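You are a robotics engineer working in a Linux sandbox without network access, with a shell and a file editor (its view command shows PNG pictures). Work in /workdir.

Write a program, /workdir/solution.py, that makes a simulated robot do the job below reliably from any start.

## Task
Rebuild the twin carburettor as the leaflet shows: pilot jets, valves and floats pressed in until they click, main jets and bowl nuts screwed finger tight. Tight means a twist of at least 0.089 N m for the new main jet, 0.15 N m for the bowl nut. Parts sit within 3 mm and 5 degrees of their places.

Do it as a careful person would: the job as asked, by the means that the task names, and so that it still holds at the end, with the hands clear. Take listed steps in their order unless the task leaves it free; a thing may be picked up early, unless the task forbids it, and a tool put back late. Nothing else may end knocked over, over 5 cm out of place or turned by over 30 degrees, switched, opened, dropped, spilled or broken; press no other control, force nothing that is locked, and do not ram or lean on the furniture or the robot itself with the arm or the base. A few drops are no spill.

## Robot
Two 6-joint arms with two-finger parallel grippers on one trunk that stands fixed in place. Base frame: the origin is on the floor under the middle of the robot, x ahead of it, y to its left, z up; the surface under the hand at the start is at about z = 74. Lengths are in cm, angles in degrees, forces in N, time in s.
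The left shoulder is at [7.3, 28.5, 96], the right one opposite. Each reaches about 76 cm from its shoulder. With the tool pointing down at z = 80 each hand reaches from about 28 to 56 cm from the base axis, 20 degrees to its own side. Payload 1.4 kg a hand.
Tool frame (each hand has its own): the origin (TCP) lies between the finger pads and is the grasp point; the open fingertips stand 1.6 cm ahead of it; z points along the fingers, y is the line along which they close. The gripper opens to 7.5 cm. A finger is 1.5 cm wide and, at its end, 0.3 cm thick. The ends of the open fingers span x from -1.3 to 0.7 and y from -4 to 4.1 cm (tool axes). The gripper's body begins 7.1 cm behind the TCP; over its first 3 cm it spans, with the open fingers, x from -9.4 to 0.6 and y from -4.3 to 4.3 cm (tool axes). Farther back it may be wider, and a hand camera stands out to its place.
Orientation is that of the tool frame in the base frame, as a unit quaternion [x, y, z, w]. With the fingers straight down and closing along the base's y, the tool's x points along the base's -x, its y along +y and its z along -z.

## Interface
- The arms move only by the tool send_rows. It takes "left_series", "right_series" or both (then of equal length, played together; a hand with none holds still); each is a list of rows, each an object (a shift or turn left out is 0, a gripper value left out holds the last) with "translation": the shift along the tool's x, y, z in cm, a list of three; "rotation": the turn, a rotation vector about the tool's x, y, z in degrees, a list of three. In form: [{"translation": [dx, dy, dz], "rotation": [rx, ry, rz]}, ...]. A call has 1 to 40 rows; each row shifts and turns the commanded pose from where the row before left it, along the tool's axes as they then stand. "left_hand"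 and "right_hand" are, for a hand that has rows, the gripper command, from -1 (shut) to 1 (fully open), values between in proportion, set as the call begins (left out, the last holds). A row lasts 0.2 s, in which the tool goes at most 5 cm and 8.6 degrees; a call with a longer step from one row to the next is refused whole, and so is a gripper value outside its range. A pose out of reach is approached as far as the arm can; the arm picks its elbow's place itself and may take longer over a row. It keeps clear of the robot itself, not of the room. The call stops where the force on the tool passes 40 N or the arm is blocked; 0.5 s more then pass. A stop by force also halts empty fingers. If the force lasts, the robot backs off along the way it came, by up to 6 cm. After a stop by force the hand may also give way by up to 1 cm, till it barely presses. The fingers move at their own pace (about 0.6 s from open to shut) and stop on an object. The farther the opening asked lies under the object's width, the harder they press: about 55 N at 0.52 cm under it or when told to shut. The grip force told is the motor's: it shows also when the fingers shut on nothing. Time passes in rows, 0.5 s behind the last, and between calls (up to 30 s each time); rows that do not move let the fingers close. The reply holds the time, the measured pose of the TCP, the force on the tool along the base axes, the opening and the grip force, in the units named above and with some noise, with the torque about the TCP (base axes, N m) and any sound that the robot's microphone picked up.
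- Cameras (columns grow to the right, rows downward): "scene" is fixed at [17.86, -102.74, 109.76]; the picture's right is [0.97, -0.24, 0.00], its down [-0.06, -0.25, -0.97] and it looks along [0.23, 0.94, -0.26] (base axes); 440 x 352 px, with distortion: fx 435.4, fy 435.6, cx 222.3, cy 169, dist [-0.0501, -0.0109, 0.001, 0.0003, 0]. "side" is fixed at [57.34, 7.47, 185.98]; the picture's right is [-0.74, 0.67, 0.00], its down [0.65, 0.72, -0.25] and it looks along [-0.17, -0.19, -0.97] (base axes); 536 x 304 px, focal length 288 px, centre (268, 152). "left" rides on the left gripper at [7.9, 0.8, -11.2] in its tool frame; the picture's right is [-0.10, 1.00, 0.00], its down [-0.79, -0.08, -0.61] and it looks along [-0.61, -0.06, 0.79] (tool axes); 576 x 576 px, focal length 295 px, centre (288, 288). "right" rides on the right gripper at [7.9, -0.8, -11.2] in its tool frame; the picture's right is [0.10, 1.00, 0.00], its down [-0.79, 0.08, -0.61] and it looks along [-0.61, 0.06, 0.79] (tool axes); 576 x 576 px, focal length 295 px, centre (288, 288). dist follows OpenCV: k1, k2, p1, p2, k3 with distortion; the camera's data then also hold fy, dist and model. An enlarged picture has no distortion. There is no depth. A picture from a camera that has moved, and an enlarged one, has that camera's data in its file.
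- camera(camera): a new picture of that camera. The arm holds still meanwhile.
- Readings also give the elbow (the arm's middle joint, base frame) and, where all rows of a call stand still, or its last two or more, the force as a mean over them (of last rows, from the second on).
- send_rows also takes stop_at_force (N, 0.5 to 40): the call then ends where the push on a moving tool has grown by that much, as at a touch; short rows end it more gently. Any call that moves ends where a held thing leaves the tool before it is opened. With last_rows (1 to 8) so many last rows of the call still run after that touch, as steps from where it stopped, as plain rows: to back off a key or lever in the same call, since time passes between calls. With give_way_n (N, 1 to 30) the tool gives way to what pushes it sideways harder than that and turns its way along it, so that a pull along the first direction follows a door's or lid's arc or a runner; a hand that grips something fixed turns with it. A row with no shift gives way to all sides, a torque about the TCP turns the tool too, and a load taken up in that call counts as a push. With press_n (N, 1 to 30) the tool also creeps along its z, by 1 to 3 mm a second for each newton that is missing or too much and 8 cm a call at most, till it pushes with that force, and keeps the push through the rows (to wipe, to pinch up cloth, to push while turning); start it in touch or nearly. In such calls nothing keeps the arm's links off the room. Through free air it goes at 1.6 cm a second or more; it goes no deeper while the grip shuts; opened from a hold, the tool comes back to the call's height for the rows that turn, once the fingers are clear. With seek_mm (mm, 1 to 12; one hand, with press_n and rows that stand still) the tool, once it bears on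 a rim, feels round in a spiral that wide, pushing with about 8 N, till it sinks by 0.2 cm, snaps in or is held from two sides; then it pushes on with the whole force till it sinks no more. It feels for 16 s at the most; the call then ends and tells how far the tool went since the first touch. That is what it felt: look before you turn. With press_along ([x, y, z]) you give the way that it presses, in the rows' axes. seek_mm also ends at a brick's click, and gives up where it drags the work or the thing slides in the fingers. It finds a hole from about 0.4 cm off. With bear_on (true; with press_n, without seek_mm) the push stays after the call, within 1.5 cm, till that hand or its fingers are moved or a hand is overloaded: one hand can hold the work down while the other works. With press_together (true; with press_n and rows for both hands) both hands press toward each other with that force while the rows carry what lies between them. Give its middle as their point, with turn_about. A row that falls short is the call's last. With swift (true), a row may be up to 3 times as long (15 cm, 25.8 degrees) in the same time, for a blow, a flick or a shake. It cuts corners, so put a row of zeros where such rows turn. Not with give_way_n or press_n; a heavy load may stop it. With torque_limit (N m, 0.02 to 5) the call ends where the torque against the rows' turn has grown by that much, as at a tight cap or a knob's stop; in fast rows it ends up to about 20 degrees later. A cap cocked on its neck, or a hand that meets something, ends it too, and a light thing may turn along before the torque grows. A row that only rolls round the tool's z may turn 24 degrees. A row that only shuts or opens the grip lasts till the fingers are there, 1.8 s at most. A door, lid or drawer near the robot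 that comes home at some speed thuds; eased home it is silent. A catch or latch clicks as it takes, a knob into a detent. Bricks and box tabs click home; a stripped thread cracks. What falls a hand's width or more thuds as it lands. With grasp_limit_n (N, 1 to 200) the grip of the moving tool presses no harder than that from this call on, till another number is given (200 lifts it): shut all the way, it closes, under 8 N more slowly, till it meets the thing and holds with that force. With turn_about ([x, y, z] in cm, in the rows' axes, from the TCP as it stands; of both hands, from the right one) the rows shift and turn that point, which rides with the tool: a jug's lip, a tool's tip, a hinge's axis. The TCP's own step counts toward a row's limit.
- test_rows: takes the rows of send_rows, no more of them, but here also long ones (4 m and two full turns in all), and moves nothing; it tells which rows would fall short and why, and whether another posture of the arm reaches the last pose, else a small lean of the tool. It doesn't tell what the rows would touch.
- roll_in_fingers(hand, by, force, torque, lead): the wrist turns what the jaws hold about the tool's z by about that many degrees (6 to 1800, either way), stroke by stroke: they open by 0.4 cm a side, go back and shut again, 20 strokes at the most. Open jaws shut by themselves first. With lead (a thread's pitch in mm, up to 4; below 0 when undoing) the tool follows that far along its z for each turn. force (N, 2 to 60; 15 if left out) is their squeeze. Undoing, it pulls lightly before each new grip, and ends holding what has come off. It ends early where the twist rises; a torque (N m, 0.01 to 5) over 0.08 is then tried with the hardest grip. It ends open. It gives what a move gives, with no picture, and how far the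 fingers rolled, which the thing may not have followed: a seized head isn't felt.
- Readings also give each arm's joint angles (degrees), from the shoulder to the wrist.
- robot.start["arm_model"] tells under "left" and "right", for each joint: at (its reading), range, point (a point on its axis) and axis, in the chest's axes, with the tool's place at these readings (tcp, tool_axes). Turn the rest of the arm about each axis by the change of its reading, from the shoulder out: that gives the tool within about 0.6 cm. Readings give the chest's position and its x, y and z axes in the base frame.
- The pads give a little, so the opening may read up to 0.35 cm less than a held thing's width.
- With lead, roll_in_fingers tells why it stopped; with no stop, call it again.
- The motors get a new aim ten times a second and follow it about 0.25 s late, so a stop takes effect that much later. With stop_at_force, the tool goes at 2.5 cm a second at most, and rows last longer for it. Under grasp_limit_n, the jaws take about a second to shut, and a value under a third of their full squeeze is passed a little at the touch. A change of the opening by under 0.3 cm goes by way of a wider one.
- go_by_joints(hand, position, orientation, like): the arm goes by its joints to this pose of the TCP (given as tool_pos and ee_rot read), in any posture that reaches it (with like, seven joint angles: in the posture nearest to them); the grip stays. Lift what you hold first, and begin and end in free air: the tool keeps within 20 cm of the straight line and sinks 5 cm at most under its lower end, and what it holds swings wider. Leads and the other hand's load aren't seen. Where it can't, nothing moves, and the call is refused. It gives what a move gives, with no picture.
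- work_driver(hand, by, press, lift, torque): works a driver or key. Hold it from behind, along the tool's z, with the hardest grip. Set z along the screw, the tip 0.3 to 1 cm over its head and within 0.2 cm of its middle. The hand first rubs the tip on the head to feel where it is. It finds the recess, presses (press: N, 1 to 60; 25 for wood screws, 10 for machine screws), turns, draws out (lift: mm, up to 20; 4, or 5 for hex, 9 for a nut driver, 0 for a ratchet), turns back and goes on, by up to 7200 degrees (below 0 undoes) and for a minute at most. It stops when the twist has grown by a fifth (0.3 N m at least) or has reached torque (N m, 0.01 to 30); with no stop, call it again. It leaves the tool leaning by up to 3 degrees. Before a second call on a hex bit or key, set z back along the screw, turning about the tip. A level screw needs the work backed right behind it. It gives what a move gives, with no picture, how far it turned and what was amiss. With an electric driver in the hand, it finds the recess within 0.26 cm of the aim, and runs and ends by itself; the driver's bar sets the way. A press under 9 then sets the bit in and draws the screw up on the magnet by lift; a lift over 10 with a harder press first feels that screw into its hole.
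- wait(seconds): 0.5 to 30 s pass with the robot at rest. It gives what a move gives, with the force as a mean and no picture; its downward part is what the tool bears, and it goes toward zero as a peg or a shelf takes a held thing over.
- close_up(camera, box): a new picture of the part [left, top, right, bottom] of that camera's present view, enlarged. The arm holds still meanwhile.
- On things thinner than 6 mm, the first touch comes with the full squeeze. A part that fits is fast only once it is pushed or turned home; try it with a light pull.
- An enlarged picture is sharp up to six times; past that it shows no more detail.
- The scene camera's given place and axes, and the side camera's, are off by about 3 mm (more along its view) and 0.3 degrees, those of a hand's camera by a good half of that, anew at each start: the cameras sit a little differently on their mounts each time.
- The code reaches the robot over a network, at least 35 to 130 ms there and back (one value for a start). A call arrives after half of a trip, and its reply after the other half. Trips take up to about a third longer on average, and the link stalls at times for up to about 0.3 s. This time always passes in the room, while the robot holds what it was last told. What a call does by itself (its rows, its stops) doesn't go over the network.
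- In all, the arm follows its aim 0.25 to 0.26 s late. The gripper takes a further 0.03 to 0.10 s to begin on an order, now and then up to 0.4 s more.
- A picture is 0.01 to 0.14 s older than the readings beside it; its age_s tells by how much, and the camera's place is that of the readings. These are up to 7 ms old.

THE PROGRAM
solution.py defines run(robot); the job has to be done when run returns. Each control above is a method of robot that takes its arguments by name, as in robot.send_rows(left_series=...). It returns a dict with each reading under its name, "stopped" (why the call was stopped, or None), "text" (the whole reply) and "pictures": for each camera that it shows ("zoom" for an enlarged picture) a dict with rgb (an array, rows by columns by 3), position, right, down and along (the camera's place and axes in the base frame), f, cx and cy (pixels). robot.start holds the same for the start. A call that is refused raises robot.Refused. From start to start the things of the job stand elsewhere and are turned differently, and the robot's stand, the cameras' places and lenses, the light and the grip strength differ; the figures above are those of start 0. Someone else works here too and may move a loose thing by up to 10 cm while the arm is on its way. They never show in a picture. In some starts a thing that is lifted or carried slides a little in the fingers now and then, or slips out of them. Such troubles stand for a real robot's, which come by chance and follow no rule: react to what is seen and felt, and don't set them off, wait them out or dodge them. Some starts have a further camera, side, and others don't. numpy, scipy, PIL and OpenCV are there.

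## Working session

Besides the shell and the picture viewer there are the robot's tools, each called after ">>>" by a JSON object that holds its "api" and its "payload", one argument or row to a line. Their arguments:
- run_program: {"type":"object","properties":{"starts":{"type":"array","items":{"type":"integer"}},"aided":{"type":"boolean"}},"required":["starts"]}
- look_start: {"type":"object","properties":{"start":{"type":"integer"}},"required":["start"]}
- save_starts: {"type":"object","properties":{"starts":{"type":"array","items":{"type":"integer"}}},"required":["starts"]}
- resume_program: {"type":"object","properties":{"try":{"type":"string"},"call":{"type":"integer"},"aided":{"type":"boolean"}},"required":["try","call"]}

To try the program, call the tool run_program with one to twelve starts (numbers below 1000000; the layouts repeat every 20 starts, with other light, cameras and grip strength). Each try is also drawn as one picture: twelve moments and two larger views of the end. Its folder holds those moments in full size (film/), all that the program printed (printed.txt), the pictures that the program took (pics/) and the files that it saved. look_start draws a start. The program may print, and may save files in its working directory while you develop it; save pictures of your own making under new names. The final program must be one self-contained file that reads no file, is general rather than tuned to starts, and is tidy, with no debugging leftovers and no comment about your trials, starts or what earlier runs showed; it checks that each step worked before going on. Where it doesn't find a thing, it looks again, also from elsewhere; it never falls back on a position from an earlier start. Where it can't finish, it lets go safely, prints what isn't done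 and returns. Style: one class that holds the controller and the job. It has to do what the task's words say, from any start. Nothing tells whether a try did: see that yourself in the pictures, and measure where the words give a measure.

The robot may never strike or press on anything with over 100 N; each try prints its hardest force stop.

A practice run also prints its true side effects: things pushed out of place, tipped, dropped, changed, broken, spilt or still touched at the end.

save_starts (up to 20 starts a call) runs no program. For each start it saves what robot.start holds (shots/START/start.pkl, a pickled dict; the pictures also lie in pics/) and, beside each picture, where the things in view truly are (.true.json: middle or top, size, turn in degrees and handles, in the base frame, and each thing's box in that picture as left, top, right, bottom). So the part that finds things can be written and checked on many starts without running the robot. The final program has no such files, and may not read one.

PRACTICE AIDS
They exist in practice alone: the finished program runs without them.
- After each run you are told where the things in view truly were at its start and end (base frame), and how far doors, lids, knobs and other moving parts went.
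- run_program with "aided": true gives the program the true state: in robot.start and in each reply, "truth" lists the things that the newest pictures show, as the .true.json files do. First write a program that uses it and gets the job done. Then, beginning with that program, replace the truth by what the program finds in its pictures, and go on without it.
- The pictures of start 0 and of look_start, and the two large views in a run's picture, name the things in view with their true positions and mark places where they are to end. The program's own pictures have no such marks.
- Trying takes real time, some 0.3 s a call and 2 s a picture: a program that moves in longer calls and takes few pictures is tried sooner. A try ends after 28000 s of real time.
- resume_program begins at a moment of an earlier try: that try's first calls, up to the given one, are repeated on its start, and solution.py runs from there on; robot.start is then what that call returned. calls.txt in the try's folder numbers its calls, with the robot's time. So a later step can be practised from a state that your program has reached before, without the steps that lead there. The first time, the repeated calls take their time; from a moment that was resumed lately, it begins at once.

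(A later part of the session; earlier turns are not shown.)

```bash
cd /workdir && cat src/i_handling.py
```

```text
    # ------------------------------------------------------------ keeping track of things

    def others(self, *apart):
        return [thing for thing in self.things if not any(thing is one for one in apart)]

    def loose(self, kind):
        return [thing for thing in self.things if thing.kind is kind and thing.chamber is None]

    def fitted(self, kind, chamber):
        return next((thing for thing in self.things if thing.kind is kind and thing.chamber == chamber), None)

    def lose(self, part, how):
        self.things = self.others(part)
        raise RuntimeError(f"the {part.kind.name} {how}")

    def seat_of(self, kind, chamber):
        return self.carb.pose @ CHAMBERS[chamber] @ kind.seat

    def own_seat(self, part):
        """The seat of a part that is in its chamber, turned about its axis as the part is."""
        return twisted_like(part.kind, self.seat_of(part.kind, part.chamber), part.pose)

    def large_seated(self, *apart):
        """The large parts on the carburettor, and the shape of its chambers with them."""
        large = [thing for thing in self.others(*apart) if thing.chamber is not None and not thing.kind.lying]
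        return large, assembly(tuple((thing.kind.name, thing.chamber) for thing in large))

    def move_carb(self, pose):
        change = pose @ inverse(self.carb.pose)
        self.carb.pose = pose
        for thing in self.things:
            if thing.chamber is not None:
                thing.pose = change @ thing.pose

    def search(self, wanted, attempt):
        """Looks over the bench for the things of the job, and then closely at doubtful spots for those still missing."""
        self.use(None)
        views = self.survey(min(attempt, 1))
        if self.carb is None:
            self.calibrate(views)
        self.show("survey", views)
        for view in views:
            prepare(view)
        self.things = [thing for thing in self.things
                       if thing.kind.seat is None and thing.kind is not TRAY or thing.pose[2, 3] > BENCH + RIM - 2]
        if self.carb:
            found = [one for one in find_large(Record(**{**vars(CARB), "shape": self.large_seated()[1]}), views, self.things[:1])
                     if one.proof > 0.42 and one.pose[:3, 0] @ self.carb.pose[:3, 0] > 0]
            self.move_carb(max(found, key=lambda one: one.proof, default=self.carb).pose)
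        spots = find_things(views, self.things)
        del views
        self.trace("FOUND", [kind.name for kind in missing(self.things)], np.round(spots[:8], 1).tolist())
        self.carb = next((thing for thing in self.things if thing.kind is CARB), None)
        if self.carb is None:
            raise RuntimeError("the carburettor is not to be seen")
        ranks = [rank + 5 * sum(length(spot - old) < 1.5 for old in self.inspected) for rank, spot in enumerate(spots)]
        for count, spot in enumerate(spots[i] for i in np.argsort(ranks)):
            lacking = any(kind.lying for kind in missing(self.things))
            if lacking and count < (8 if self.loose(wanted) else 8 + 4 * attempt) and vacant(self.things, spot, 0.5):
                self.inspect(spot)
        self.save("search")

    def go_and_see(self, point, turned):
        """Brings a hand's camera near the point; gives that arm, or None where there is no such place."""
        vantage = best_vantage(self.arms.values(), self.things, point, turned)
        if vantage:
            self.travel(self.use(vantage.hand), vantage.tool, 7.5)
        return vantage and self.arms[vantage.hand]

    def inspect(self, spot):
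        """Looks at the spot from two sides, and takes note of a small part that stands or lies there."""
        views = [self.look(arm, spot, 9) for turned in (-45, 45) if (arm := self.go_and_see(spot, turned))]
        found = find_closely(spot, views, self.things) if views else []
        self.show("inspect", views, spot, found)
        admit(found, [], self.things, 0.56)
        self.inspected += [spot] if vacant(self.things, spot, 0.5) else []

    def locate(self, arm, part, radius):
        """Looks for a resting part within radius of where it is thought to be.

        Tells whether it is there, or None where that place is out of sight.
        """
        kind, middle = part.kind, middle_of(part)
        view, screens = self.look(arm, middle, kind.size + 2 * radius), screens_near(self.others(part), middle)
        if not in_sight(kind, part.pose, view, screens):
            self.trace("out of sight")
            return None
        found = find_again(part, view, radius, screens)
        self.show("locate", view, looks(kind, part.pose), part.pose, found)
        if not proved(kind, found) or kind is GASKET and not shows_green(view, found.pose):
            return False
        part.pose = squared(kind, found.pose)
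        return True

    def locate_boards(self, arm, point):
        """Measures the pose of a board that is close to the point."""
        for board in self.loose(TRAY):
            if clearance(TRAY.shape, board.pose, [point], 4) < 4 and (view := self.look(arm, point, 18)):
                found = fit(TRAY.shape, board.pose, [view], [0.3, 0.3, 0.1, 0.1, 0.1, 1], np.geomspace(0.6, 0.1, 6),
                            screens_near(self.others(board), point))
                self.show("board", view, TRAY.shape, board.pose, found)
                if found.share > 0.3:
                    board.pose = found.pose

    def locate_carb(self, arm, chamber, width, *unproved):
        """Measures the carburettor's pose from the edges of its chambers and of the large parts on them."""
        middle, (large, shape) = (self.carb.pose @ CHAMBERS[chamber])[:3, 3], self.large_seated(*unproved)
        screens = screens_near(self.others(self.carb, arm.held, *large), middle)
        if arm.held:
            screens.append((arm.held.kind.shape, arm.tool @ arm.held.grip, 0.05))
        level = shift(*middle[:2], BENCH + RIM) @ turn("z", heading(self.carb.pose[:3, 0]))
        for reach, yaws, size in ((0.8, (0,), width), (3, range(-6, 7, 2), max(width, 24))):
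            view = self.look(arm, middle, size)
            found = match(shape, [level @ turn("z", yaw) @ inverse(CHAMBERS[chamber]) for yaw in yaws], view, reach,
                          [0.3, 0.3, 0.2, 0.4, 0.4, 1], screens)
            self.show("carb", view, shape, self.carb.pose, found)
            if found.share > 0.4:
                self.move_carb(found.pose)
                return
        raise RuntimeError("the carburettor is not where it was")

    def locate_held(self, arm):
        """Measures how the part lies in the fingers, unless other things hide it."""
        part, kind = arm.held, arm.held.kind
        middle = apply(arm.tool @ part.grip, kind.middle)
        screens = screens_near(self.others(part), middle)
        for margin, most in ((0.8, 24), (2.0, 60)) if arm.opening > part.width / 2 else ():
            view = self.look(arm, middle, kind.size + 2 * margin)
            if not in_sight(kind, view.tool @ part.grip, view, screens):
                return
            poses = [view.tool @ shift(*PAD) @ turn("y", swung) @ shift(*-PAD) @ part.grip
                     for swung in sorted(range(-most, most + 1, 6), key=abs)]
            found = match(kind.shape, poses, view, margin, [0.2, 0.2, 0.2, 1.5, 1.5, 3 if kind.period else 0],
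                          screens, 1.25)
            self.show("held", view, kind.shape, view.tool @ part.grip, found)
            if proved(kind, found):
                part.grip = inverse(view.tool) @ found.pose
                return
        raise RuntimeError(f"the {kind.name} is not seen in the hand")

    # ------------------------------------------------------------ handling

    def travel(self, arm, goal, opening=None):
        self.send(arm, route(arm, goal, self.others(arm.held), max(arm.opening, opening or 0)), opening, rest=2)

    def use(self, hand):
        """Parks the other arm and gives this one."""
        for arm in self.arms.values():
            parked = self.outlook(arm, *PARKED)
            if arm.hand != hand and length(arm.tool[:3, 3] - parked[:3, 3]) > 6:
                self.travel(arm, parked)
        return self.arms.get(hand)

    def arm_at_work(self):
        return min(self.arms.values(), key=lambda arm: length((arm.tool - self.carb.pose)[:3, 3]))

    def settle(self, arm, goal, tolerance, depth=0.2):
        """Small moves until the pads or the held part's pins are within tolerance (cm) sideways and depth in height.

        Each move lands a little at random, so the demand is eased from one to the next.
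        """
        marks, wound = marks_of(arm), np.zeros(6)
        for attempt in itertools.count():
            errors, ease = apply(goal, marks) - apply(arm.tool, marks), 0.015 * max(0, attempt - 1)
            if length(errors[:, :2]).max() < tolerance + ease and abs(errors[:, 2]).max() < depth + ease:
                self.trace("settled", attempt, errors[0])
                return
            if attempt > 12 or length((forward(arm.hand, arm.joints + wound) - arm.read)[:3, 3]) > 2:
                arm.command = arm.joints + wound
                raise RuntimeError("something holds the hand up")
            aim = nudged(arm.tool, offset(arm.tool, goal) * (0.85 if attempt else 1))
            self.send(arm, [aim], pace=0.6)
            wound += read_joints(arm.hand, arm.trim, aim, arm.swing) - arm.joints

    def pick(self, arm, part, carry):
        """Takes the part up as planned; tells False where it has to be planned anew."""
        take, station, planned = carry.take, carry.start, part.pose
        hold = inverse(planned) @ take.tool
        clear = apply(planned, part.kind.shape.corners)[:, 2].max() - apply(take.tool, TIP)[:, 2].min() + 0.4
        self.travel(arm, raised(take.tool, station.lift), free_opening(station, take))
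        if not self.locate(arm, part, 1.5):
            self.lose(part, "is not where it was")
        if take.room < 0.5 and part.pose[2, 3] < BENCH + 2:
            self.locate_boards(arm, middle_of(part))
            station.scene = surroundings(self.others(part), middle_of(part), 28)
        if not alike(planned, part.pose, 0.7, 10) or room_at(station, take, part.pose @ hold) < min(0, take.room - 0.15):
            return False
        for height in (clear, 0.25):
            self.settle(arm, raised(part.pose @ hold, height), 0.1, 0.25)
        if self.locate(arm, part, 0.6) is False:
            raise RuntimeError(f"the {part.kind.name} is not seen between the fingers")
        self.settle(arm, part.pose @ hold, 0.06, 0.08)
        if part.kind.lying and arm.opening > take.width + 0.45:
            self.send(arm, [], take.width + 0.1, rest=1)
        if part.kind is GASKET and (short := apply(hold, TIP)[:, 2].min()) > -0.05:
            self.send(arm, [raised(part.pose @ hold, -0.1 - short)], pace=0.2, rest=2, load=1.5)
            self.trace("tips down", short, self.reading[arm.hand + "_contact_force"])
        self.grasp(arm, part, take.width, part.kind.squeeze)
        self.send(arm, [raised(arm.tool, station.lift)], pace=0.8)
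        return True

    def grasp(self, arm, part, width, force):
        """Shuts the fingers, which centre the part and turn a hexagon's flats to themselves."""
        grip = inverse(arm.tool) @ part.pose
        grip[1, 3] -= apply(grip, part.kind.middle)[1]
        part.grip, part.width = grip @ turn("z", heading(grip[1]) - 90 if part.kind.lying else 0), width
        self.send(arm, [], 0, rest=1, grasp_limit_n=force)
        self.trace("shut", arm.opening, self.reading[arm.hand + "_gripper_force"], apply(inverse(part.grip), PAD))
        if not 0.8 * width - 0.1 < arm.opening < min(1.2 * width, width + 0.4):
            self.send(arm, [], max(width, arm.opening) + 0.5, rest=1)
            raise RuntimeError(f"the fingers missed the {part.kind.name}")
        arm.held = part

    def let_go(self, arm, spare, lift):
        """Opens the fingers and draws them up; where they jam, it tries other openings and rocks them a little."""
        part, tool = arm.held, arm.tool
        part.pose = squared(part.kind, tool @ part.grip)
        for attempt, less in enumerate((0, -0.05, 0.05, -0.12, 0.09, 0.14, -0.2, 0.07)):
            self.send(arm, [], part.width + spare - less, rest=1, grasp_limit_n=30)
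            sways = circle(0.6, 0, 4)[[0, 2, 1, 3] if attempt else []]
            self.send(arm, [shift(*sway + lift * UP) @ tool for sway in (*sways, 0)], pace=0.6, rest=1, load=-0.5 * (1 + attempt))
            self.trace("rose", arm.tool[:3, 3] - tool[:3, 3], arm.opening)
            if arm.tool[2, 3] > tool[2, 3] + 0.6 * lift:
                arm.held = None
                return
        self.send(arm, [tool], pace=0.6)
        raise RuntimeError(f"the fingers jam beside the {part.kind.name}")

    def bring(self, arm, station_at, pose):
        """Carries the held part until it hangs over the pose, however it lies or slides in the fingers."""
        part = arm.held
        for looked in range(5):
            station = station_at([arm], self.others(part), part.kind, pose, part)
            way = best_way(station, (arm.hand, 0))
            if way.cost == math.inf and looked:
                raise RuntimeError(f"the {part.kind.name} lies awkwardly in the fingers")
            if way.cost < math.inf:
                self.trace("bring", way.cost, way.room, np.degrees(backward(arm.hand, way.tool)).round())
                start, goal = arm.tool, raised(way.tool, station.lift)
                if not alike(start, goal, 0.6, 4):
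                    self.travel(arm, goal)
                if looked and alike(start, goal, 1.2, 12):
                    return
            self.locate_held(arm)
        raise RuntimeError(f"the {part.kind.name} keeps sliding in the fingers")

    def over(self, arm, pose, height):
        """The tool pose that holds the part that high over the pose, or over the nearest one that looks the same."""
        grip = arm.held.grip
        return raised(twisted_like(arm.held.kind, pose, arm.tool @ grip) @ inverse(grip), height)

    def height_over(self, arm, pose):
        pins = arm.held.kind.pins
        return float((apply(arm.tool @ arm.held.grip, pins) - apply(pose, pins))[:, 2].mean())

    def lower(self, arm, pose, height, most):
        """Lowers the held part step by step, bearing down with at most that many N; tells whether it got that low."""
        force = 0
        while (left := self.height_over(arm, pose)) > height and force <= most and not self.clicked:
            self.send(arm, [self.over(arm, pose, max(left - 0.45, height - 0.2))], pace=0.2, rest=1, load=force)
            self.trace("lower", force, self.rel(arm, pose))
            if self.height_over(arm, pose) > left - 0.15:
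                force += 1.7
        return left <= height or self.clicked

    def put_down(self, arm, pose):
        part, self.clicked = arm.held, False
        self.settle(arm, self.over(arm, pose, 0.6), 0.15)
        self.lower(arm, pose, -1.2, 2)
        self.send(arm, [arm.tool], pace=0.6)
        self.let_go(arm, 0.8, 3)
        if self.locate(arm, part, 1.2) is False:
            self.lose(part, "did not stay where it was put")

    def make_room(self, part):
        """Takes the board beside a part that no grip gets at by its rack, and slides it a little away."""
        board, move = best_slide(self.things, part)
        station = rest_station(self.arms.values(), self.others(board), TRAY, board.pose)
        way = cheapest_way(station)
        if way.cost == math.inf or self.slides == 2 or floor_at([board], middle_of(part)) > BENCH:
            self.lose(part, "cannot be brought to its seat")
        arm, self.slides = self.use(way.arm.hand), self.slides + 1
        self.travel(arm, raised(way.tool, station.lift), free_opening(station, way))
        self.settle(arm, way.tool, 0.15)
        self.send(arm, [], 0, rest=1, grasp_limit_n=25)
        self.attempt(lambda: self.send(arm, [shift(*move) @ arm.tool], pace=0.25))
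        self.send(arm, [], way.width + 0.8, rest=1)
        self.send(arm, [raised(arm.tool, station.lift)], pace=0.8)
        board.pose = shift(*move) @ board.pose
        self.search(part.kind, 0)

    # ------------------------------------------------------------ fitting

    def insert(self, arm, chamber):
        """Sets the held part into its seat or onto its thread, trying a little aside where it stands on a rim."""
        kind, self.clicked = arm.held.kind, False
        self.locate_carb(arm, chamber, kind.outlook + 3)
        seat = self.seat_of(kind, chamber)
        self.settle(arm, self.over(arm, seat, self.height_over(arm, seat) - 0.3), 0.15, 0.5)
        asides = np.vstack([circle(0, 0, 2), circle(0.12, 0, 4)[[2, 0, 1, 3]], circle(0.22, 0, 6)])
        for aside in apply(turn("z", heading(arm.tool[:3, 1]) - 90), asides):
            self.settle(arm, self.over(arm, shift(*aside) @ self.seat_of(kind, chamber), kind.entry + 0.5), 0.12)
            self.locate_carb(arm, chamber, kind.outlook)
            seat = shift(*aside) @ self.seat_of(kind, chamber)
            self.settle(arm, self.over(arm, seat, kind.entry + 0.25), 0.05)
            self.trace("hover", self.rel(arm, seat))
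            if self.lower(arm, seat, kind.entry - kind.sink, 3.5) and self.push_home(arm, seat):
                return
            self.send(arm, [raised(arm.tool, kind.entry + 0.9 - self.height_over(arm, seat))], pace=0.5, rest=1)
            self.locate_held(arm)
        raise RuntimeError(f"the {kind.name} does not go in")

    def push_home(self, arm, seat):
        """Takes a part that has entered down to its stop; one that has to click is pushed harder until it does."""
        kind = arm.held.kind
        if kind is GASKET:
            self.lower(arm, seat, 0.4, 1)
        for force in range(4, kind.push + 1, 3) if kind.push else () if kind is GASKET else (0, 3):
            self.send(arm, [self.over(arm, seat, kind.thread)], pace=0.3, rest=3, load=force)
            self.trace("press", force, self.rel(arm, seat))
            if self.clicked:
                break
        self.send(arm, [arm.tool], pace=0.6)
        return self.clicked or not kind.push

    def check_seated(self, arm, part):
        """Sees that the part sits in its place, looking from elsewhere too before it concludes that it doesn't.

        One that merely stands too high stays assigned to its chamber; one that is farther off counts as loose again.
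        """
        kind, chamber, error, part.done = part.kind, part.chamber, None, False
        top = apply(self.own_seat(part), (0, 0, kind.height + 0.05 if kind.lying else 4.5))
        for turned in (None, -45, 45, -75, 75):
            arm = arm if turned is None else self.go_and_see(top, turned)
            if arm:
                self.locate_carb(arm, chamber, kind.outlook + 3, part)
                part.pose = seat = self.own_seat(part)
                if self.locate(arm, part, 0.8) and part.pose[2, 3] > seat[2, 3] - 0.35:
                    error = offset(seat @ shift(*kind.middle), part.pose @ shift(*kind.middle))
                    self.trace("SEATED?", error)
                    if length(error[:3]) < 0.3 and length(error[3:5]) < 5 and not (kind.push and error[2] > 0.15):
                        part.pose, part.done = seat, True
                        return
        if error is None:
            self.lose(part, "is not seen in its place")
        part.pose = nudged(self.own_seat(part) @ shift(*kind.middle), error) @ shift(*-kind.middle)
        part.chamber = chamber if length(error[:2]) < 0.3 and length(error[3:5]) < 8 else None
        raise RuntimeError(f"the {kind.name} does not sit in its place")

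    def press_again(self, part):
        """Grips a part that stands too high in its seat and pushes it home once more; gives the arm that holds it."""
        kind, self.clicked = part.kind, False
        station = seat_station(self.arms.values(), self.others(part), kind, self.own_seat(part))
        way = cheapest_way(station)
        if way.cost == math.inf:
            raise RuntimeError(f"no hand has room to press the {kind.name}")
        arm, hold, proud = self.use(way.arm.hand), inverse(station.pose) @ way.tool, (part.pose - station.pose)[2, 3]
        self.travel(arm, raised(way.tool, station.lift), way.width + max(0.35, kind.release))
        for height, tolerance in ((0.9, 0.12), (0, 0.07)):
            self.locate_carb(arm, part.chamber, kind.outlook + 3, part)
            self.settle(arm, raised(self.own_seat(part) @ hold, proud + height), tolerance, tolerance + 0.03)
        if not self.attempt(self.grasp, arm, part, way.width, kind.squeeze):
            self.lose(part, "is not felt in its seat")
        self.push_home(arm, self.own_seat(part))
        return arm

    def take_head(self, part):
        """Grips a part that stands on its thread, where the hand has the longest stroke before it."""
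        kind, seat = part.kind, self.own_seat(part)
        part.pose = raised(seat, np.clip(part.pose[2, 3] - seat[2, 3], 0, kind.thread))
        plan = best_strokes(self.arms.values(), self.others(part), kind, part.pose)
        if plan.hand is None:
            raise RuntimeError(f"no hand has room to turn the {kind.name}")
        arm = self.use(plan.hand)
        self.travel(arm, raised(plan.tool, 1.6), kind.holds[0][2] + 1.2)
        for height, tolerance in ((0.3, 0.15), (0, 0.07)):
            if not self.locate(arm, part, 0.6):
                raise RuntimeError(f"the {kind.name} is not seen on its thread")
            yaw = heading(arm.tool[:3, 1]) - 90 - heading(part.pose[:3, 0])
            hold = hold_pose(kind, kind.holds[0], yaw - wrap(yaw, 60), plan.pitch)
            self.settle(arm, raised(part.pose @ hold, height), tolerance, tolerance + 0.03)
        self.grasp(arm, part, kind.holds[0][2], 50)
        return arm

    def stroke(self, arm):
        """Turns the held part clockwise as far as the arm can; tells by how much, and if it bore its full twist.

        The joints' friction sets the stop by torque off early, so the last degrees are made in steps, each read at rest.
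        """
        twist, axis = arm.held.kind.twist, aimed(arm.tool @ arm.held.grip, UP)
        start, firm = self.over(arm, axis, 0), 0
        span = spin_range(arm, start, axis, -1, surroundings(self.others(arm.held), axis[:3, 3], 25), arm.opening)
        self.send(arm, [start], load=2)
        turned = span
        if not self.send(arm, [spun(start, axis, -degrees) for degrees in range(5, span + 1, 5)], load=2, torque_limit=twist):
            turned = wrap(heading(start[:3, 1]) - heading(arm.tool[:3, 1]) - 90) + 90
            while turned < span and firm < 2:
                turned += 3
                self.send(arm, [spun(start, axis, -turned)], rest=2, load=2)
                firm = firm + 1 if self.reading[arm.hand + "_ft_torque"][2] > twist else 0
                self.trace("tighten", turned, self.reading[arm.hand + "_ft_torque"][2], arm.opening)
        self.trace("stroke", span, wrap(heading(start[:3, 1]) - heading(arm.tool[:3, 1]) - 90) + 90, self.rel(arm, self.seat_of(arm.held.kind, arm.held.chamber)))
        self.send(arm, [arm.tool])
        return turned, firm == 2

    def screw(self, arm):
        """Screws the held part, which stands on its thread, tight; gives the arm that made the last stroke.

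        The threads take over two turns, so a part that is tight sooner has to prove so again in a fresh grip.
        """
        part, total, tight = arm.held, 0, False
        for _ in range(30):
            was_tight, (turned, tight) = tight, self.stroke(arm)
            total += turned
            self.let_go(arm, 1.2, 1.6)
            if tight and (was_tight or total > 900):
                return arm
            arm = self.take_head(part)
        raise RuntimeError(f"the {part.kind.name} does not get tight")
```

```bash
cd /workdir && cat src/g_planning.py src/h_control.py
```

```text
from f_finding import *


# ---------------------------------------------------------------- planning

PAD = np.array([0.2, 0.0, 1.28])
TIP = np.array([[-0.38, 0.0, 1.6], [0.63, 0.0, 1.6]])
EYE = np.array([7.9, 0.0, -11.2])


def room(scene, arm, tool, opening, stroke=0):
    """The least distance between the scene, bench included, and the hand, whose fingers close by stroke."""
    least, wrist = math.inf, joint_frames(arm.hand, backward(arm.hand, tool))[3] @ shift(*LINKS[4][0])
    hand = hand_shape(round(opening, 1), round(stroke, 2))
    for shape, cloud, pose in ((hand, hand.cloud, tool), (WRIST.shape, WRIST.cloud, wrist)):
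        points = apply(pose, cloud)
        lowest = points[:, 2].min()
        least = min(least, lowest - BENCH, clearance(scene, np.eye(4), points),
                    clearance(shape, pose, scene.cloud[scene.cloud[:, 2] > lowest - 1.5], 1.5))
    return least


def within_reach(hand, tool):
    """The joint angles for this pose, held a little inside their ranges."""
    return np.clip(backward(hand, tool), JOINT_RANGE[:, 0] + 0.1, JOINT_RANGE[:, 1] - 0.1)


def marks_of(arm):
    """The points (tool axes) by which the hand is aimed: the pins of the part that it holds, or else the pads."""
    return apply(arm.held.grip, arm.held.kind.pins) if arm.held else PAD[None]


def eased(arm, tool):
    """The pose, leant outward about the hand's marks as far as it takes to keep the elbow off its full stretch."""
    pivot = shift(*apply(tool, marks_of(arm).mean(0))) @ turn("z", heading(tool[:3, 3] - ARM_BASE[arm.hand]))
    poses = (pivot @ turn("y", -degrees) @ inverse(pivot) @ tool for degrees in np.arange(0, 8, 0.2))
    return next((pose for pose in poses if read_joints(arm.hand, arm.trim, pose)[2] > math.radians(-56)), tool)


def strain(arm, tool, lift):
    """How awkward it is for the arm to stand at this pose and lift (cm) over it; infinite out of reach."""
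    if length(tool[:3, 3] - ARM_BASE[arm.hand]) > 72:
        return math.inf
    margin = math.inf
    for pose in (raised(tool, lift), tool):
        joints = read_joints(arm.hand, arm.trim, pose)
        margin = min(margin, joint_margin(joints), (math.degrees(joints[2]) + 72) / 2.5)
        if margin < 2:
            return math.inf
    return 8 / min(margin, 16) + 2 * max(0.0, abs(joints[4]) - 0.7) + 2 * max(0.0, abs(joints[0]) - 1.0)


def tips_over(tool, level):
    return raised(tool, max(0.0, level - apply(tool, TIP)[:, 2].min()))


def hold_pose(kind, hold, yaw, pitch):
    """The tool in the part's axes."""
    tool = turn("z", yaw) @ shift(*hold[0]) @ pointing(hold[1], pitch) @ shift(*-PAD)
    return tips_over(tool, kind.ledge) if hold[0][2] > kind.ledge else tool


@functools.lru_cache(maxsize=None)
def grips_for(name):
    """The ways in which the fingers can hold a part without touching the rest of it."""
    kind = next(kind for kind in (*LEAFLET_ORDER, TRAY) if kind.name == name)
    holds = [(hold, 0) for hold in kind.holds] + [(hold, 2.5) for hold in kind.makeshifts]
    grips = [Record(tool=hold_pose(kind, hold, 0, pitch), width=hold[2], cost=cost) for hold, cost in holds
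             for pitch in range(-180, 180, 5) if pitch % 10 == 0 or 30 < abs(pitch) < 150 or kind is VALVE]
    return [grip for grip in grips
            if clearance(hand_shape(round(grip.width + 0.1, 1)), grip.tool, kind.shape.points) > 0
            and clearance(hand_shape(round(grip.width + 1.4, 1), 1.1), grip.tool, kind.shape.points) > 0.09]


def make_station(arms, things, kind, pose, grips, **traits):
    """A place where a part is taken or left, with the ways in which each hand may reach it with each grip.

    traits: how high the hand comes and leaves over it (lift), how much wider (spare) and narrower (pinch) than
    the part the fingers may be there, the least room that they may have, the cost of not seeing the place from over it (blind), and the
    lean of the tool that counts as awkward.
    """
    ways, yaws = {}, range(0, 360, 180 if lies(kind, pose) else kind.period or (5 if len(grips) == 1 else 10))
    floor = apply(pose, kind.cloud)[:, 2].min() if lies(kind, pose) else floor_at(things, pose[:3, 3])
    for (number, grip), yaw in itertools.product(enumerate(grips), yaws):
        tool = pose @ turn("z", yaw) @ grip.tool
        lean = math.degrees(math.atan2(-tool[2, 0], -tool[2, 2]))
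        for arm in arms if -58 < lean < 73 else ():
            tool = tips_over(tool, 0.12 + (floor_at(things, apply(tool, PAD)) if kind is GASKET else floor))
            ways.setdefault((arm.hand, number), []).append(
                Record(arm=arm, tool=tool, width=grip.width, cost=grip.cost + ((lean - 8) / traits["lean"]) ** 2, strain=None, room=None))
    bounds = {key: min(way.cost for way in ways[key]) for key in ways}
    return Record(kind=kind, pose=pose, ways=ways, bounds=bounds, scene=surroundings(things, pose[:3, 3], 28, 0.3), **traits)


def present_grip(held):
    return held and [Record(tool=inverse(held.grip), width=held.width, cost=0)]


def rest_station(arms, things, kind, pose, held=None):
    return make_station(arms, things, kind, pose, present_grip(held) or grips_for(kind.name),
                        lift=2.5 if kind.lying else 3.2, spare=0.3 if kind.lying else 0.6, pinch=0.25, least=-0.15, blind=30, lean=22)


def seat_station(arms, things, kind, pose, held=None):
    grips = present_grip(held) or [grip for grip in grips_for(kind.name) if grip.cost == 0]
    return make_station(arms, things, kind, pose, grips, spare=0.2, pinch=0.05, least=-3 * kind.graze - 0.07 if held else -kind.graze, blind=1.5, lean=20 - kind.push / 3,
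                        lift=max(kind.entry + 1.2, (3 if kind.lying else 4.1) - kind.seat[2, 3]))


def room_at(station, way, tool):
    return room(station.scene, way.arm, tool, way.width + station.spare, station.spare + station.pinch)


def best_way(station, key):
    """The cheapest of a station's ways for one hand and grip; strain and room are counted in as they are needed."""
    while True:
        way = min(station.ways.get(key, ()), key=lambda way: way.cost, default=Record(cost=math.inf))
        if way.cost == math.inf or way.room is not None:
            station.bounds[key] = way.cost
            return way
        if way.strain is None:
            plumb = abs(way.tool[:2, 2] @ unit(way.tool[:2, 3] - ARM_BASE[key[0]][:2])) < 0.1
            way.strain = strain(way.arm, way.tool, station.lift) + 0.6 * plumb
            way.cost += way.strain + 5 * sum(alike(tool, way.tool, 4, 12) for tool in way.arm.mishaps)
            way.cost += 1.0 if way.arm.held and not alike(way.arm.tool, way.tool, math.inf, 11) else 0
            continue
        above = raised(way.tool, station.lift)
        way.room = room_at(station, way, way.tool)
        if way.room > station.least:
            way.room = min(way.room, room_at(station, way, above))
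        blind = sum(share * hidden(station.scene, np.eye(4), apply(tool, EYE), apply(way.tool, [PAD]))[0]
                    for tool, share in ((above, 1), (way.tool, 0.1)))
        way.cost += 0.8 / (way.room - station.least + 0.05) + station.blind * blind if way.room > station.least else math.inf


def cheapest_way(station):
    return min((best_way(station, key) for key in station.ways), key=lambda way: way.cost)


def free_opening(station, way):
    """The widest opening at which the fingers keep about as clear of other things as of the part."""
    least = min(0.0, way.room) - 0.02
    spares = (spare for spare in (1.4, 1.1, 0.8, 0.55) if room(station.scene, way.arm, way.tool, way.width + 1.6 * spare) > least)
    return min(7.5, way.width + next(spares, station.spare))


def best_carry(start, end, limit):
    """The cheapest grip, if under the limit, with which one hand takes a part at one station to the other."""
    best, bounds = None, ((bound + end.bounds.get(key, limit), key) for key, bound in start.bounds.items() if bound < limit)
    for bound, key in sorted(bounds):
        if bound < limit:
            take = best_way(start, key)
            if take.cost < limit and take.cost + (leave := best_way(end, key)).cost < limit:
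                limit = take.cost + leave.cost
                best = Record(cost=limit, hand=key[0], start=start, end=end, take=take, leave=leave)
    return best


def free_poses(kind, things, lying):
    """Poses on, beside or between the boards in which the part can be set down clear of all else."""
    def clear(cloud):
        return clearance(scene, np.eye(4), np.maximum(cloud, cloud.min(0) + 0.7 * UP)) > 0.6

    scene = surroundings(things, BENCH * UP, 120)
    boards = [thing.pose for thing in things if thing.kind is TRAY]
    spots = [apply(board, (side * x, y, 0)) for board in boards for side in SIDES
             for x, y in ((4.4, -9.6), (13.5, -9), (13.5, -2), (2, -4.5), (5, -0.5), (5, 6))]
    spots += [share * apply(boards[0], (0, y, 0)) + (1 - share) * apply(boards[-1], (0, y, 0))
              for share in (0.4, 0.5, 0.6) for y in (-9, -3) if len(boards) > 1]
    turns = [turn("z", yaw) for yaw in range(0, kind.period or 1, 30 if kind.period < 360 else 45)]
    turns += [turn("z", yaw) @ on_its_side(kind) for yaw in range(0, 360, 45) if lying and kind.lying]
    poses = [board @ shift(5, 5.8, 1.8) for board in boards if kind is GASKET]
    for spot in spots:
        floor = floor_at(things, spot)
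        poses += [shift(*spot[:2], floor) @ one for one in turns if floor < BENCH + 1 or kind.lying and not lies(kind, one)]
    return [pose for pose in poses if clear(apply(pose, kind.cloud))]


def best_chain(arms, things, part, seat, relays):
    """The cheapest carries that bring a part to its seat; at a relay between two it is set down and taken anew."""
    kind, toll = part.kind, 7
    start, end = rest_station(arms, things, kind, part.pose), seat_station(arms, things, kind, seat)
    best, chains, stops = Record(cost=150, carries=[]), [Record(cost=0, carries=[], end=start)], None
    for done in range(relays + 1):
        for chain in chains:
            if carry := best_carry(chain.end, end, best.cost - chain.cost):
                best = Record(cost=chain.cost + carry.cost, carries=chain.carries + [carry])
        if best.cost < (done + 2) * toll or done == relays:
            break
        stops = stops or [rest_station(arms, things, kind, pose) for pose in free_poses(kind, things, part.pose[2, 2] < 0.7)]
        starts, chains = sorted(chains, key=lambda chain: chain.cost)[:40], []
        for stop in stops:
            limit, cheapest = best.cost - 3, []
            for chain in starts:
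                if carry := best_carry(chain.end, stop, limit - chain.cost - toll):
                    limit = chain.cost + toll + carry.cost
                    cheapest = [Record(cost=limit, carries=chain.carries + [carry], end=stop)]
            chains += cheapest
    return best


def best_refuge(arm, things):
    """The station and the way by which a hand most easily gets rid of what it holds."""
    part, options = arm.held, []
    for pose in free_poses(part.kind, things, True):
        station = rest_station([arm], things, part.kind, pose, part)
        options.append((station, best_way(station, (arm.hand, 0))))
    if all(way.cost == math.inf for _, way in options):
        raise RuntimeError(f"there is no place for the {part.kind.name}")
    return min(options, key=lambda option: option[1].cost)


def best_slide(things, part):
    """The board nearest to a part, and the move of 2 cm that takes it farthest from the part and bumps nothing."""
    def worth(move):
        pose = shift(*move) @ board.pose
        return clearance(TRAY.shape, pose, [middle_of(part) + 1.5 * UP], 6) + 5 * clearance(TRAY.shape, pose, beside, 0.2)

    board = min((thing for thing in things if thing.kind is TRAY), key=lambda one: length((one.pose - part.pose)[:3, 3]),
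                default=None)
    if board is None:
        raise RuntimeError(f"the {part.kind.name} cannot be brought to its seat")
    beside = np.vstack([apply(thing.pose, thing.kind.cloud) for thing in things
                        if floor_at([board], middle_of(thing)) == BENCH])
    return board, max(circle(2, 0, 8) @ board.pose[:3, :3].T * [1, 1, 0], key=worth)


def best_vantage(arms, things, point, turned):
    """A hand and a pose from which its camera sees the point from near by, turned about that much to one side."""
    scene, options = surroundings(things, point, 30), []
    for arm, yaw, pitch, back in itertools.product(arms, range(-75, 76, 15), (0, 15, 30, 45), (9, 14, 20)):
        tool = shift(*point) @ pointing(heading(point - ARM_BASE[arm.hand]) + yaw, pitch) @ shift(-2, 0, -back)
        options.append((strain(arm, tool, 0) + abs(yaw - turned) / 20 + abs(pitch - 15) / 15 + back / 4, arm, tool))
    for cost, arm, tool in sorted(options, key=lambda option: option[0]):
        if cost < math.inf and room(scene, arm, tool, 7.5, 6) > 1.4 and not hidden(scene, np.eye(4), apply(tool, EYE), point + circle(0.45, 0, 6)).any():
            return Record(hand=arm.hand, tool=tool)
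    return None


def route(arm, goal, things, opening):
    """Tool poses that lead to the goal, as low as the things on the way allow."""
    start = arm.tool
    scene = surroundings(things, (start[:3, 3] + goal[:3, 3]) / 2, length(start[:3, 3] - goal[:3, 3]) / 2 + 25)
    best = -math.inf, None
    for height in (0, 84, 89, 93, 97, 101, 105):
        knots = [within_reach(arm.hand, raised(end, height - end[2, 3])) for end in (start, goal) if end[2, 3] < height]
        knots = [backward(arm.hand, start), *knots, backward(arm.hand, goal)]
        poses = [forward(arm.hand, joints) for a, b in zip(knots, knots[1:])
                 for joints in np.linspace(a, b, 2 + int(np.max(np.degrees(abs(b - a)) / [4, 5, 5, 7, 7, 8])))[1:]]
        worst = 0.0
        for pose in poses[:-1]:
            gap = room(scene, arm, pose, opening)
            if arm.held:
                load = apply(pose @ arm.held.grip, arm.held.kind.cloud[::3])
                gap = min(gap, clearance(scene, np.eye(4), load), load[:, 2].min() - BENCH)
            worst = min(worst, gap - min(1.4, *(0.3 * length(pose[:3, 3] - end[:3, 3]) for end in (start, goal))))
            if worst <= best[0]:
                break
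        else:
            best = worst, poses
        if worst == 0:
            break
    return best[1]


def spin_range(arm, tool, about, way, scene, opening):
    """How far (degrees) the tool can be spun that way round."""
    least = min(0.0, room(scene, arm, tool, opening) - 0.1)
    for degrees in range(5, 200, 5):
        pose = spun(tool, about, way * degrees)
        if strain(arm, pose, 0.5) > 2.2 or degrees % 15 == 0 and room(scene, arm, pose, opening) < least:
            return degrees - 5
    return degrees


def best_strokes(arms, things, kind, pose):
    """The hand and the pose from which it can give a screwed part its longest strokes."""
    scene, best = surroundings(things, pose[:3, 3], 25), Record(worth=-math.inf, hand=None)
    for arm, pitch in itertools.product(arms, range(0, 55, 5)):
        outward = heading(pose[:3, 3] - ARM_BASE[arm.hand]) - heading(pose[:3, 0])
        tool = pose @ hold_pose(kind, kind.holds[0], outward, pitch)
        if strain(arm, tool, 2) < 2.2 and room(scene, arm, tool, kind.holds[0][2] + 1.4) > -0.05:
            back, forth = (spin_range(arm, tool, pose, way, scene, kind.holds[0][2] + 1.4) for way in (1, -1))
            worth = min(back + forth, (back + forth) // 60 * 60 + 15, 195) - 1.5 * pitch
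            if back + forth >= 60 and worth > best.worth:
                best = Record(worth=worth, hand=arm.hand, tool=spun(tool, pose, back - (back + outward) % 60),
                              span=back + forth, pitch=pitch)
    return best
from g_planning import *


# ---------------------------------------------------------------- the robot and the job

# Poses of the left tool as x, y, z, yaw and pitch; the right one mirrors them.
PARKED = (22, 45, 100, 43, 5)
OUTLOOKS = ((26, 42, 100, 0, 0), (38, 44, 103, 10, 22), (41, 38, 100, -75, 20), (40, 26, 101, 75, 25),
            (40, 17, 104, -10, 27), (42, 5, 102, -75, 25), (27, 12, 100, 0, 0), (33, 14, 97, -110, 0))


class Rebuilder:
    """Drives the two arms and does the job. A step that does not work out raises RuntimeError."""

    def __init__(self, robot):
        self.robot, self.reading = robot, robot.start
        self.arms = {hand: Record(hand=hand, trim=np.zeros(len(TRIM_SPREAD)), swing=0.0, joints=None, command=None,
                                  lag=np.zeros(6), held=None, mishaps=[]) for hand in HANDS}
        self.things, self.carb, self.clicked = [Record(kind=STAND, pose=np.eye(4), chamber=None)], None, False
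        self.chance, self.inspected, self.slides = np.random.default_rng(0), [], 0
        self.note(robot.start)
        for arm in self.arms.values():
            arm.mount = arm.given_mount = inverse(arm.read) @ camera_pose(robot.start["pictures"][arm.hand])

    # ------------------------------------------------------------ moving

    def note(self, reading):
        self.reading = reading
        self.clicked |= any(line.startswith("heard") and ("snap" in line or "click" in line)
                            for line in reading.get("text", "").splitlines())
        for hand, arm in self.arms.items():
            arm.read = shift(*reading[hand + "_tool_pos"])
            arm.read[:3, :3] = Rotation.from_quat(reading[hand + "_ee_rot"]).as_matrix()
            joints = backward(hand, arm.read)
            if arm.joints is not None:
                arm.swing = float(np.clip(arm.swing + math.degrees(joints[0] - arm.joints[0]) / 0.105, -1, 1))
            arm.joints, arm.opening = joints, reading[hand + "_opening"]
            arm.tool = true_tool(hand, arm.trim, joints, arm.swing)

    def send(self, arm, poses, opening=None, pace=4.0, rest=0, load=0, **options):
        """Leads the tool through these true poses, by at most pace (cm) a row, and then rests for some rows.

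        load: the push (N) with which the pads are to bear down there; the soft joints are wound up by that much.
        Tells whether it got through; a stop is a failure, except at a torque limit or a part that has clicked home.
        """
        steps, command = [], arm.joints if arm.command is None else arm.command
        last = forward(arm.hand, command + arm.lag)
        for pose in poses:
            before, command = command, read_joints(arm.hand, arm.trim, eased(arm, pose), arm.swing)
            if load:
                command += load_torques(arm.hand, backward(arm.hand, pose), apply(pose, PAD), -load * UP) / JOINT_STIFFNESS
            arm.lag = dragged(arm.lag, command, 3 * (command - before))
            aim = forward(arm.hand, command + arm.lag)
            whole = offset(last, aim)
            for between in blend(last, aim, max(1, math.ceil(max(length(whole[:3]) / pace, length(whole[3:]) / 8.4)))):
                steps.append(offset(last, between))
                last = between
        if poses:
            arm.command = command if load else None
        rows = [{"translation": step[:3].tolist(), "rotation": step[3:].tolist()}
                for step in steps + [np.zeros(6)] * rest]
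        if opening is not None:
            options[arm.hand + "_hand"] = min(1.0, opening / 3.75 - 1)
        for first in range(0, len(rows), 40):
            self.note(self.robot.send_rows(**{arm.hand + "_series": rows[first:first + 40]}, **options))
            if why := self.reading["stopped"]:
                arm.command, arm.lag = None, np.zeros(6)
                if "torque grew" in why or load and self.clicked and "blocked" in why:
                    return False
                raise RuntimeError(why)
        arm.lag = dragged(arm.lag, command, 0.4 * (command - arm.joints))
        return True

    def swing_to(self, arm, pose, **options):
        start, end = backward(arm.hand, arm.tool), backward(arm.hand, pose)
        count = 1 + int(np.degrees(abs(end - start).max()) / 5)
        return self.send(arm, [forward(arm.hand, joints) for joints in np.linspace(start, end, count + 1)[1:]], **options)

    # ------------------------------------------------------------ seeing

    def picture(self, arm, box):
        taken = self.robot.close_up(camera=arm.hand, box=box)["pictures"]["zoom"]
        view = Record(hand=arm.hand, rgb=np.asarray(taken["rgb"], np.uint8), f=taken["f"], cache={}, swing=arm.swing,
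                      centre=np.array([taken["cx"], taken["cy"]]) - 0.5, opening=arm.opening,
                      joints=backward(arm.hand, camera_pose(taken) @ inverse(arm.given_mount)))
        return self.placed(view)

    def placed(self, view):
        """Gives the view the camera's true pose, as far as it is known, and the hand as a screen before it."""
        arm = self.arms[view.hand]
        view.tool = true_tool(arm.hand, arm.trim, view.joints, view.swing)
        view.pose = true_camera(view, arm.trim, arm.mount)
        view.screens = [(hand_shape(round(view.opening, 1)), view.tool, 0.05)]
        return view

    def look(self, arm, point, width):
        """An enlarged picture about width (cm) across around the point, or None where that is out of sight."""
        lens = self.robot.start["pictures"][arm.hand]
        local, size = apply(inverse(arm.tool @ arm.mount), point), len(lens["rgb"])
        middle = size / 2 + lens["f"] * local[:2] / max(local[2], 1.0)
        if middle.min() < 0 or middle.max() > size:
            return None
        side = int(np.clip(width * lens["f"] * length(local) / local[2] ** 2, size / 6, size))
        left, top = (int(value) for value in np.clip(middle - side / 2, 0, size - side))
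        return self.picture(arm, [left, top, left + side, top + side])

    def find_mounts(self, views):
        """Shifts each camera on its hand until the open fingertips are seen where they are."""
        for arm in self.arms.values():
            shifts, tips = [], fingertips(arm.opening)
            own = [self.placed(view) for view in views if view.hand == arm.hand]
            for pair in zip(own[0:10:2], own[1:10:2]):
                pair = [Record(**{**vars(view), "pose": inverse(view.tool) @ view.pose, "screens": [], "cache": {}})
                        for view in pair]
                shifts.append(fit(tips, np.eye(4), pair, [0.2] * 3 + [0] * 3, (0.5, 0.4, 0.3, 0.2, 0.1, 0.05)).pose[:3, 3])
            arm.mount = shift(*-np.median(shifts, axis=0)) @ arm.mount

    def survey(self, scatter):
        """Pictures of the whole bench from both hands, taken from poses that stray by scatter (0 to 1)."""
        views = []
        for arm in self.arms.values():
            self.swing_to(arm, self.outlook(arm, *PARKED), opening=7.5)
        for arm in self.arms.values():
            for outlook in OUTLOOKS:
                pose = self.outlook(arm, *outlook + scatter * self.chance.uniform(-1, 1, 5) * [0, 4, 0, 15, 0])
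                self.swing_to(arm, forward(arm.hand, within_reach(arm.hand, pose)) if scatter else pose, rest=3)
                views += [self.picture(arm, [left, 0, left + 300, 300]) for left in (0, 276)]
            self.swing_to(arm, self.outlook(arm, *PARKED))
        return views

    def calibrate(self, views):
        """Finds the joints' offsets and the cameras' true places, and corrects the views by them."""
        self.find_mounts(views)
        matches = bench_matches(views)
        if len(matches) < 60:
            raise RuntimeError("the bench shows too little pattern to calibrate the arms")
        trims = solve_trims(views, matches, {hand: arm.mount for hand, arm in self.arms.items()})
        for hand, arm in self.arms.items():
            arm.trim = trims[hand]
        self.find_mounts(views)
        self.note(self.reading)
        for view in views:
            self.placed(view)

    @staticmethod
    def outlook(arm, x, y, z, yaw, pitch):
        side = 1 if arm.hand == "left" else -1
        return shift(x, side * y, z) @ pointing(side * yaw, pitch)
```

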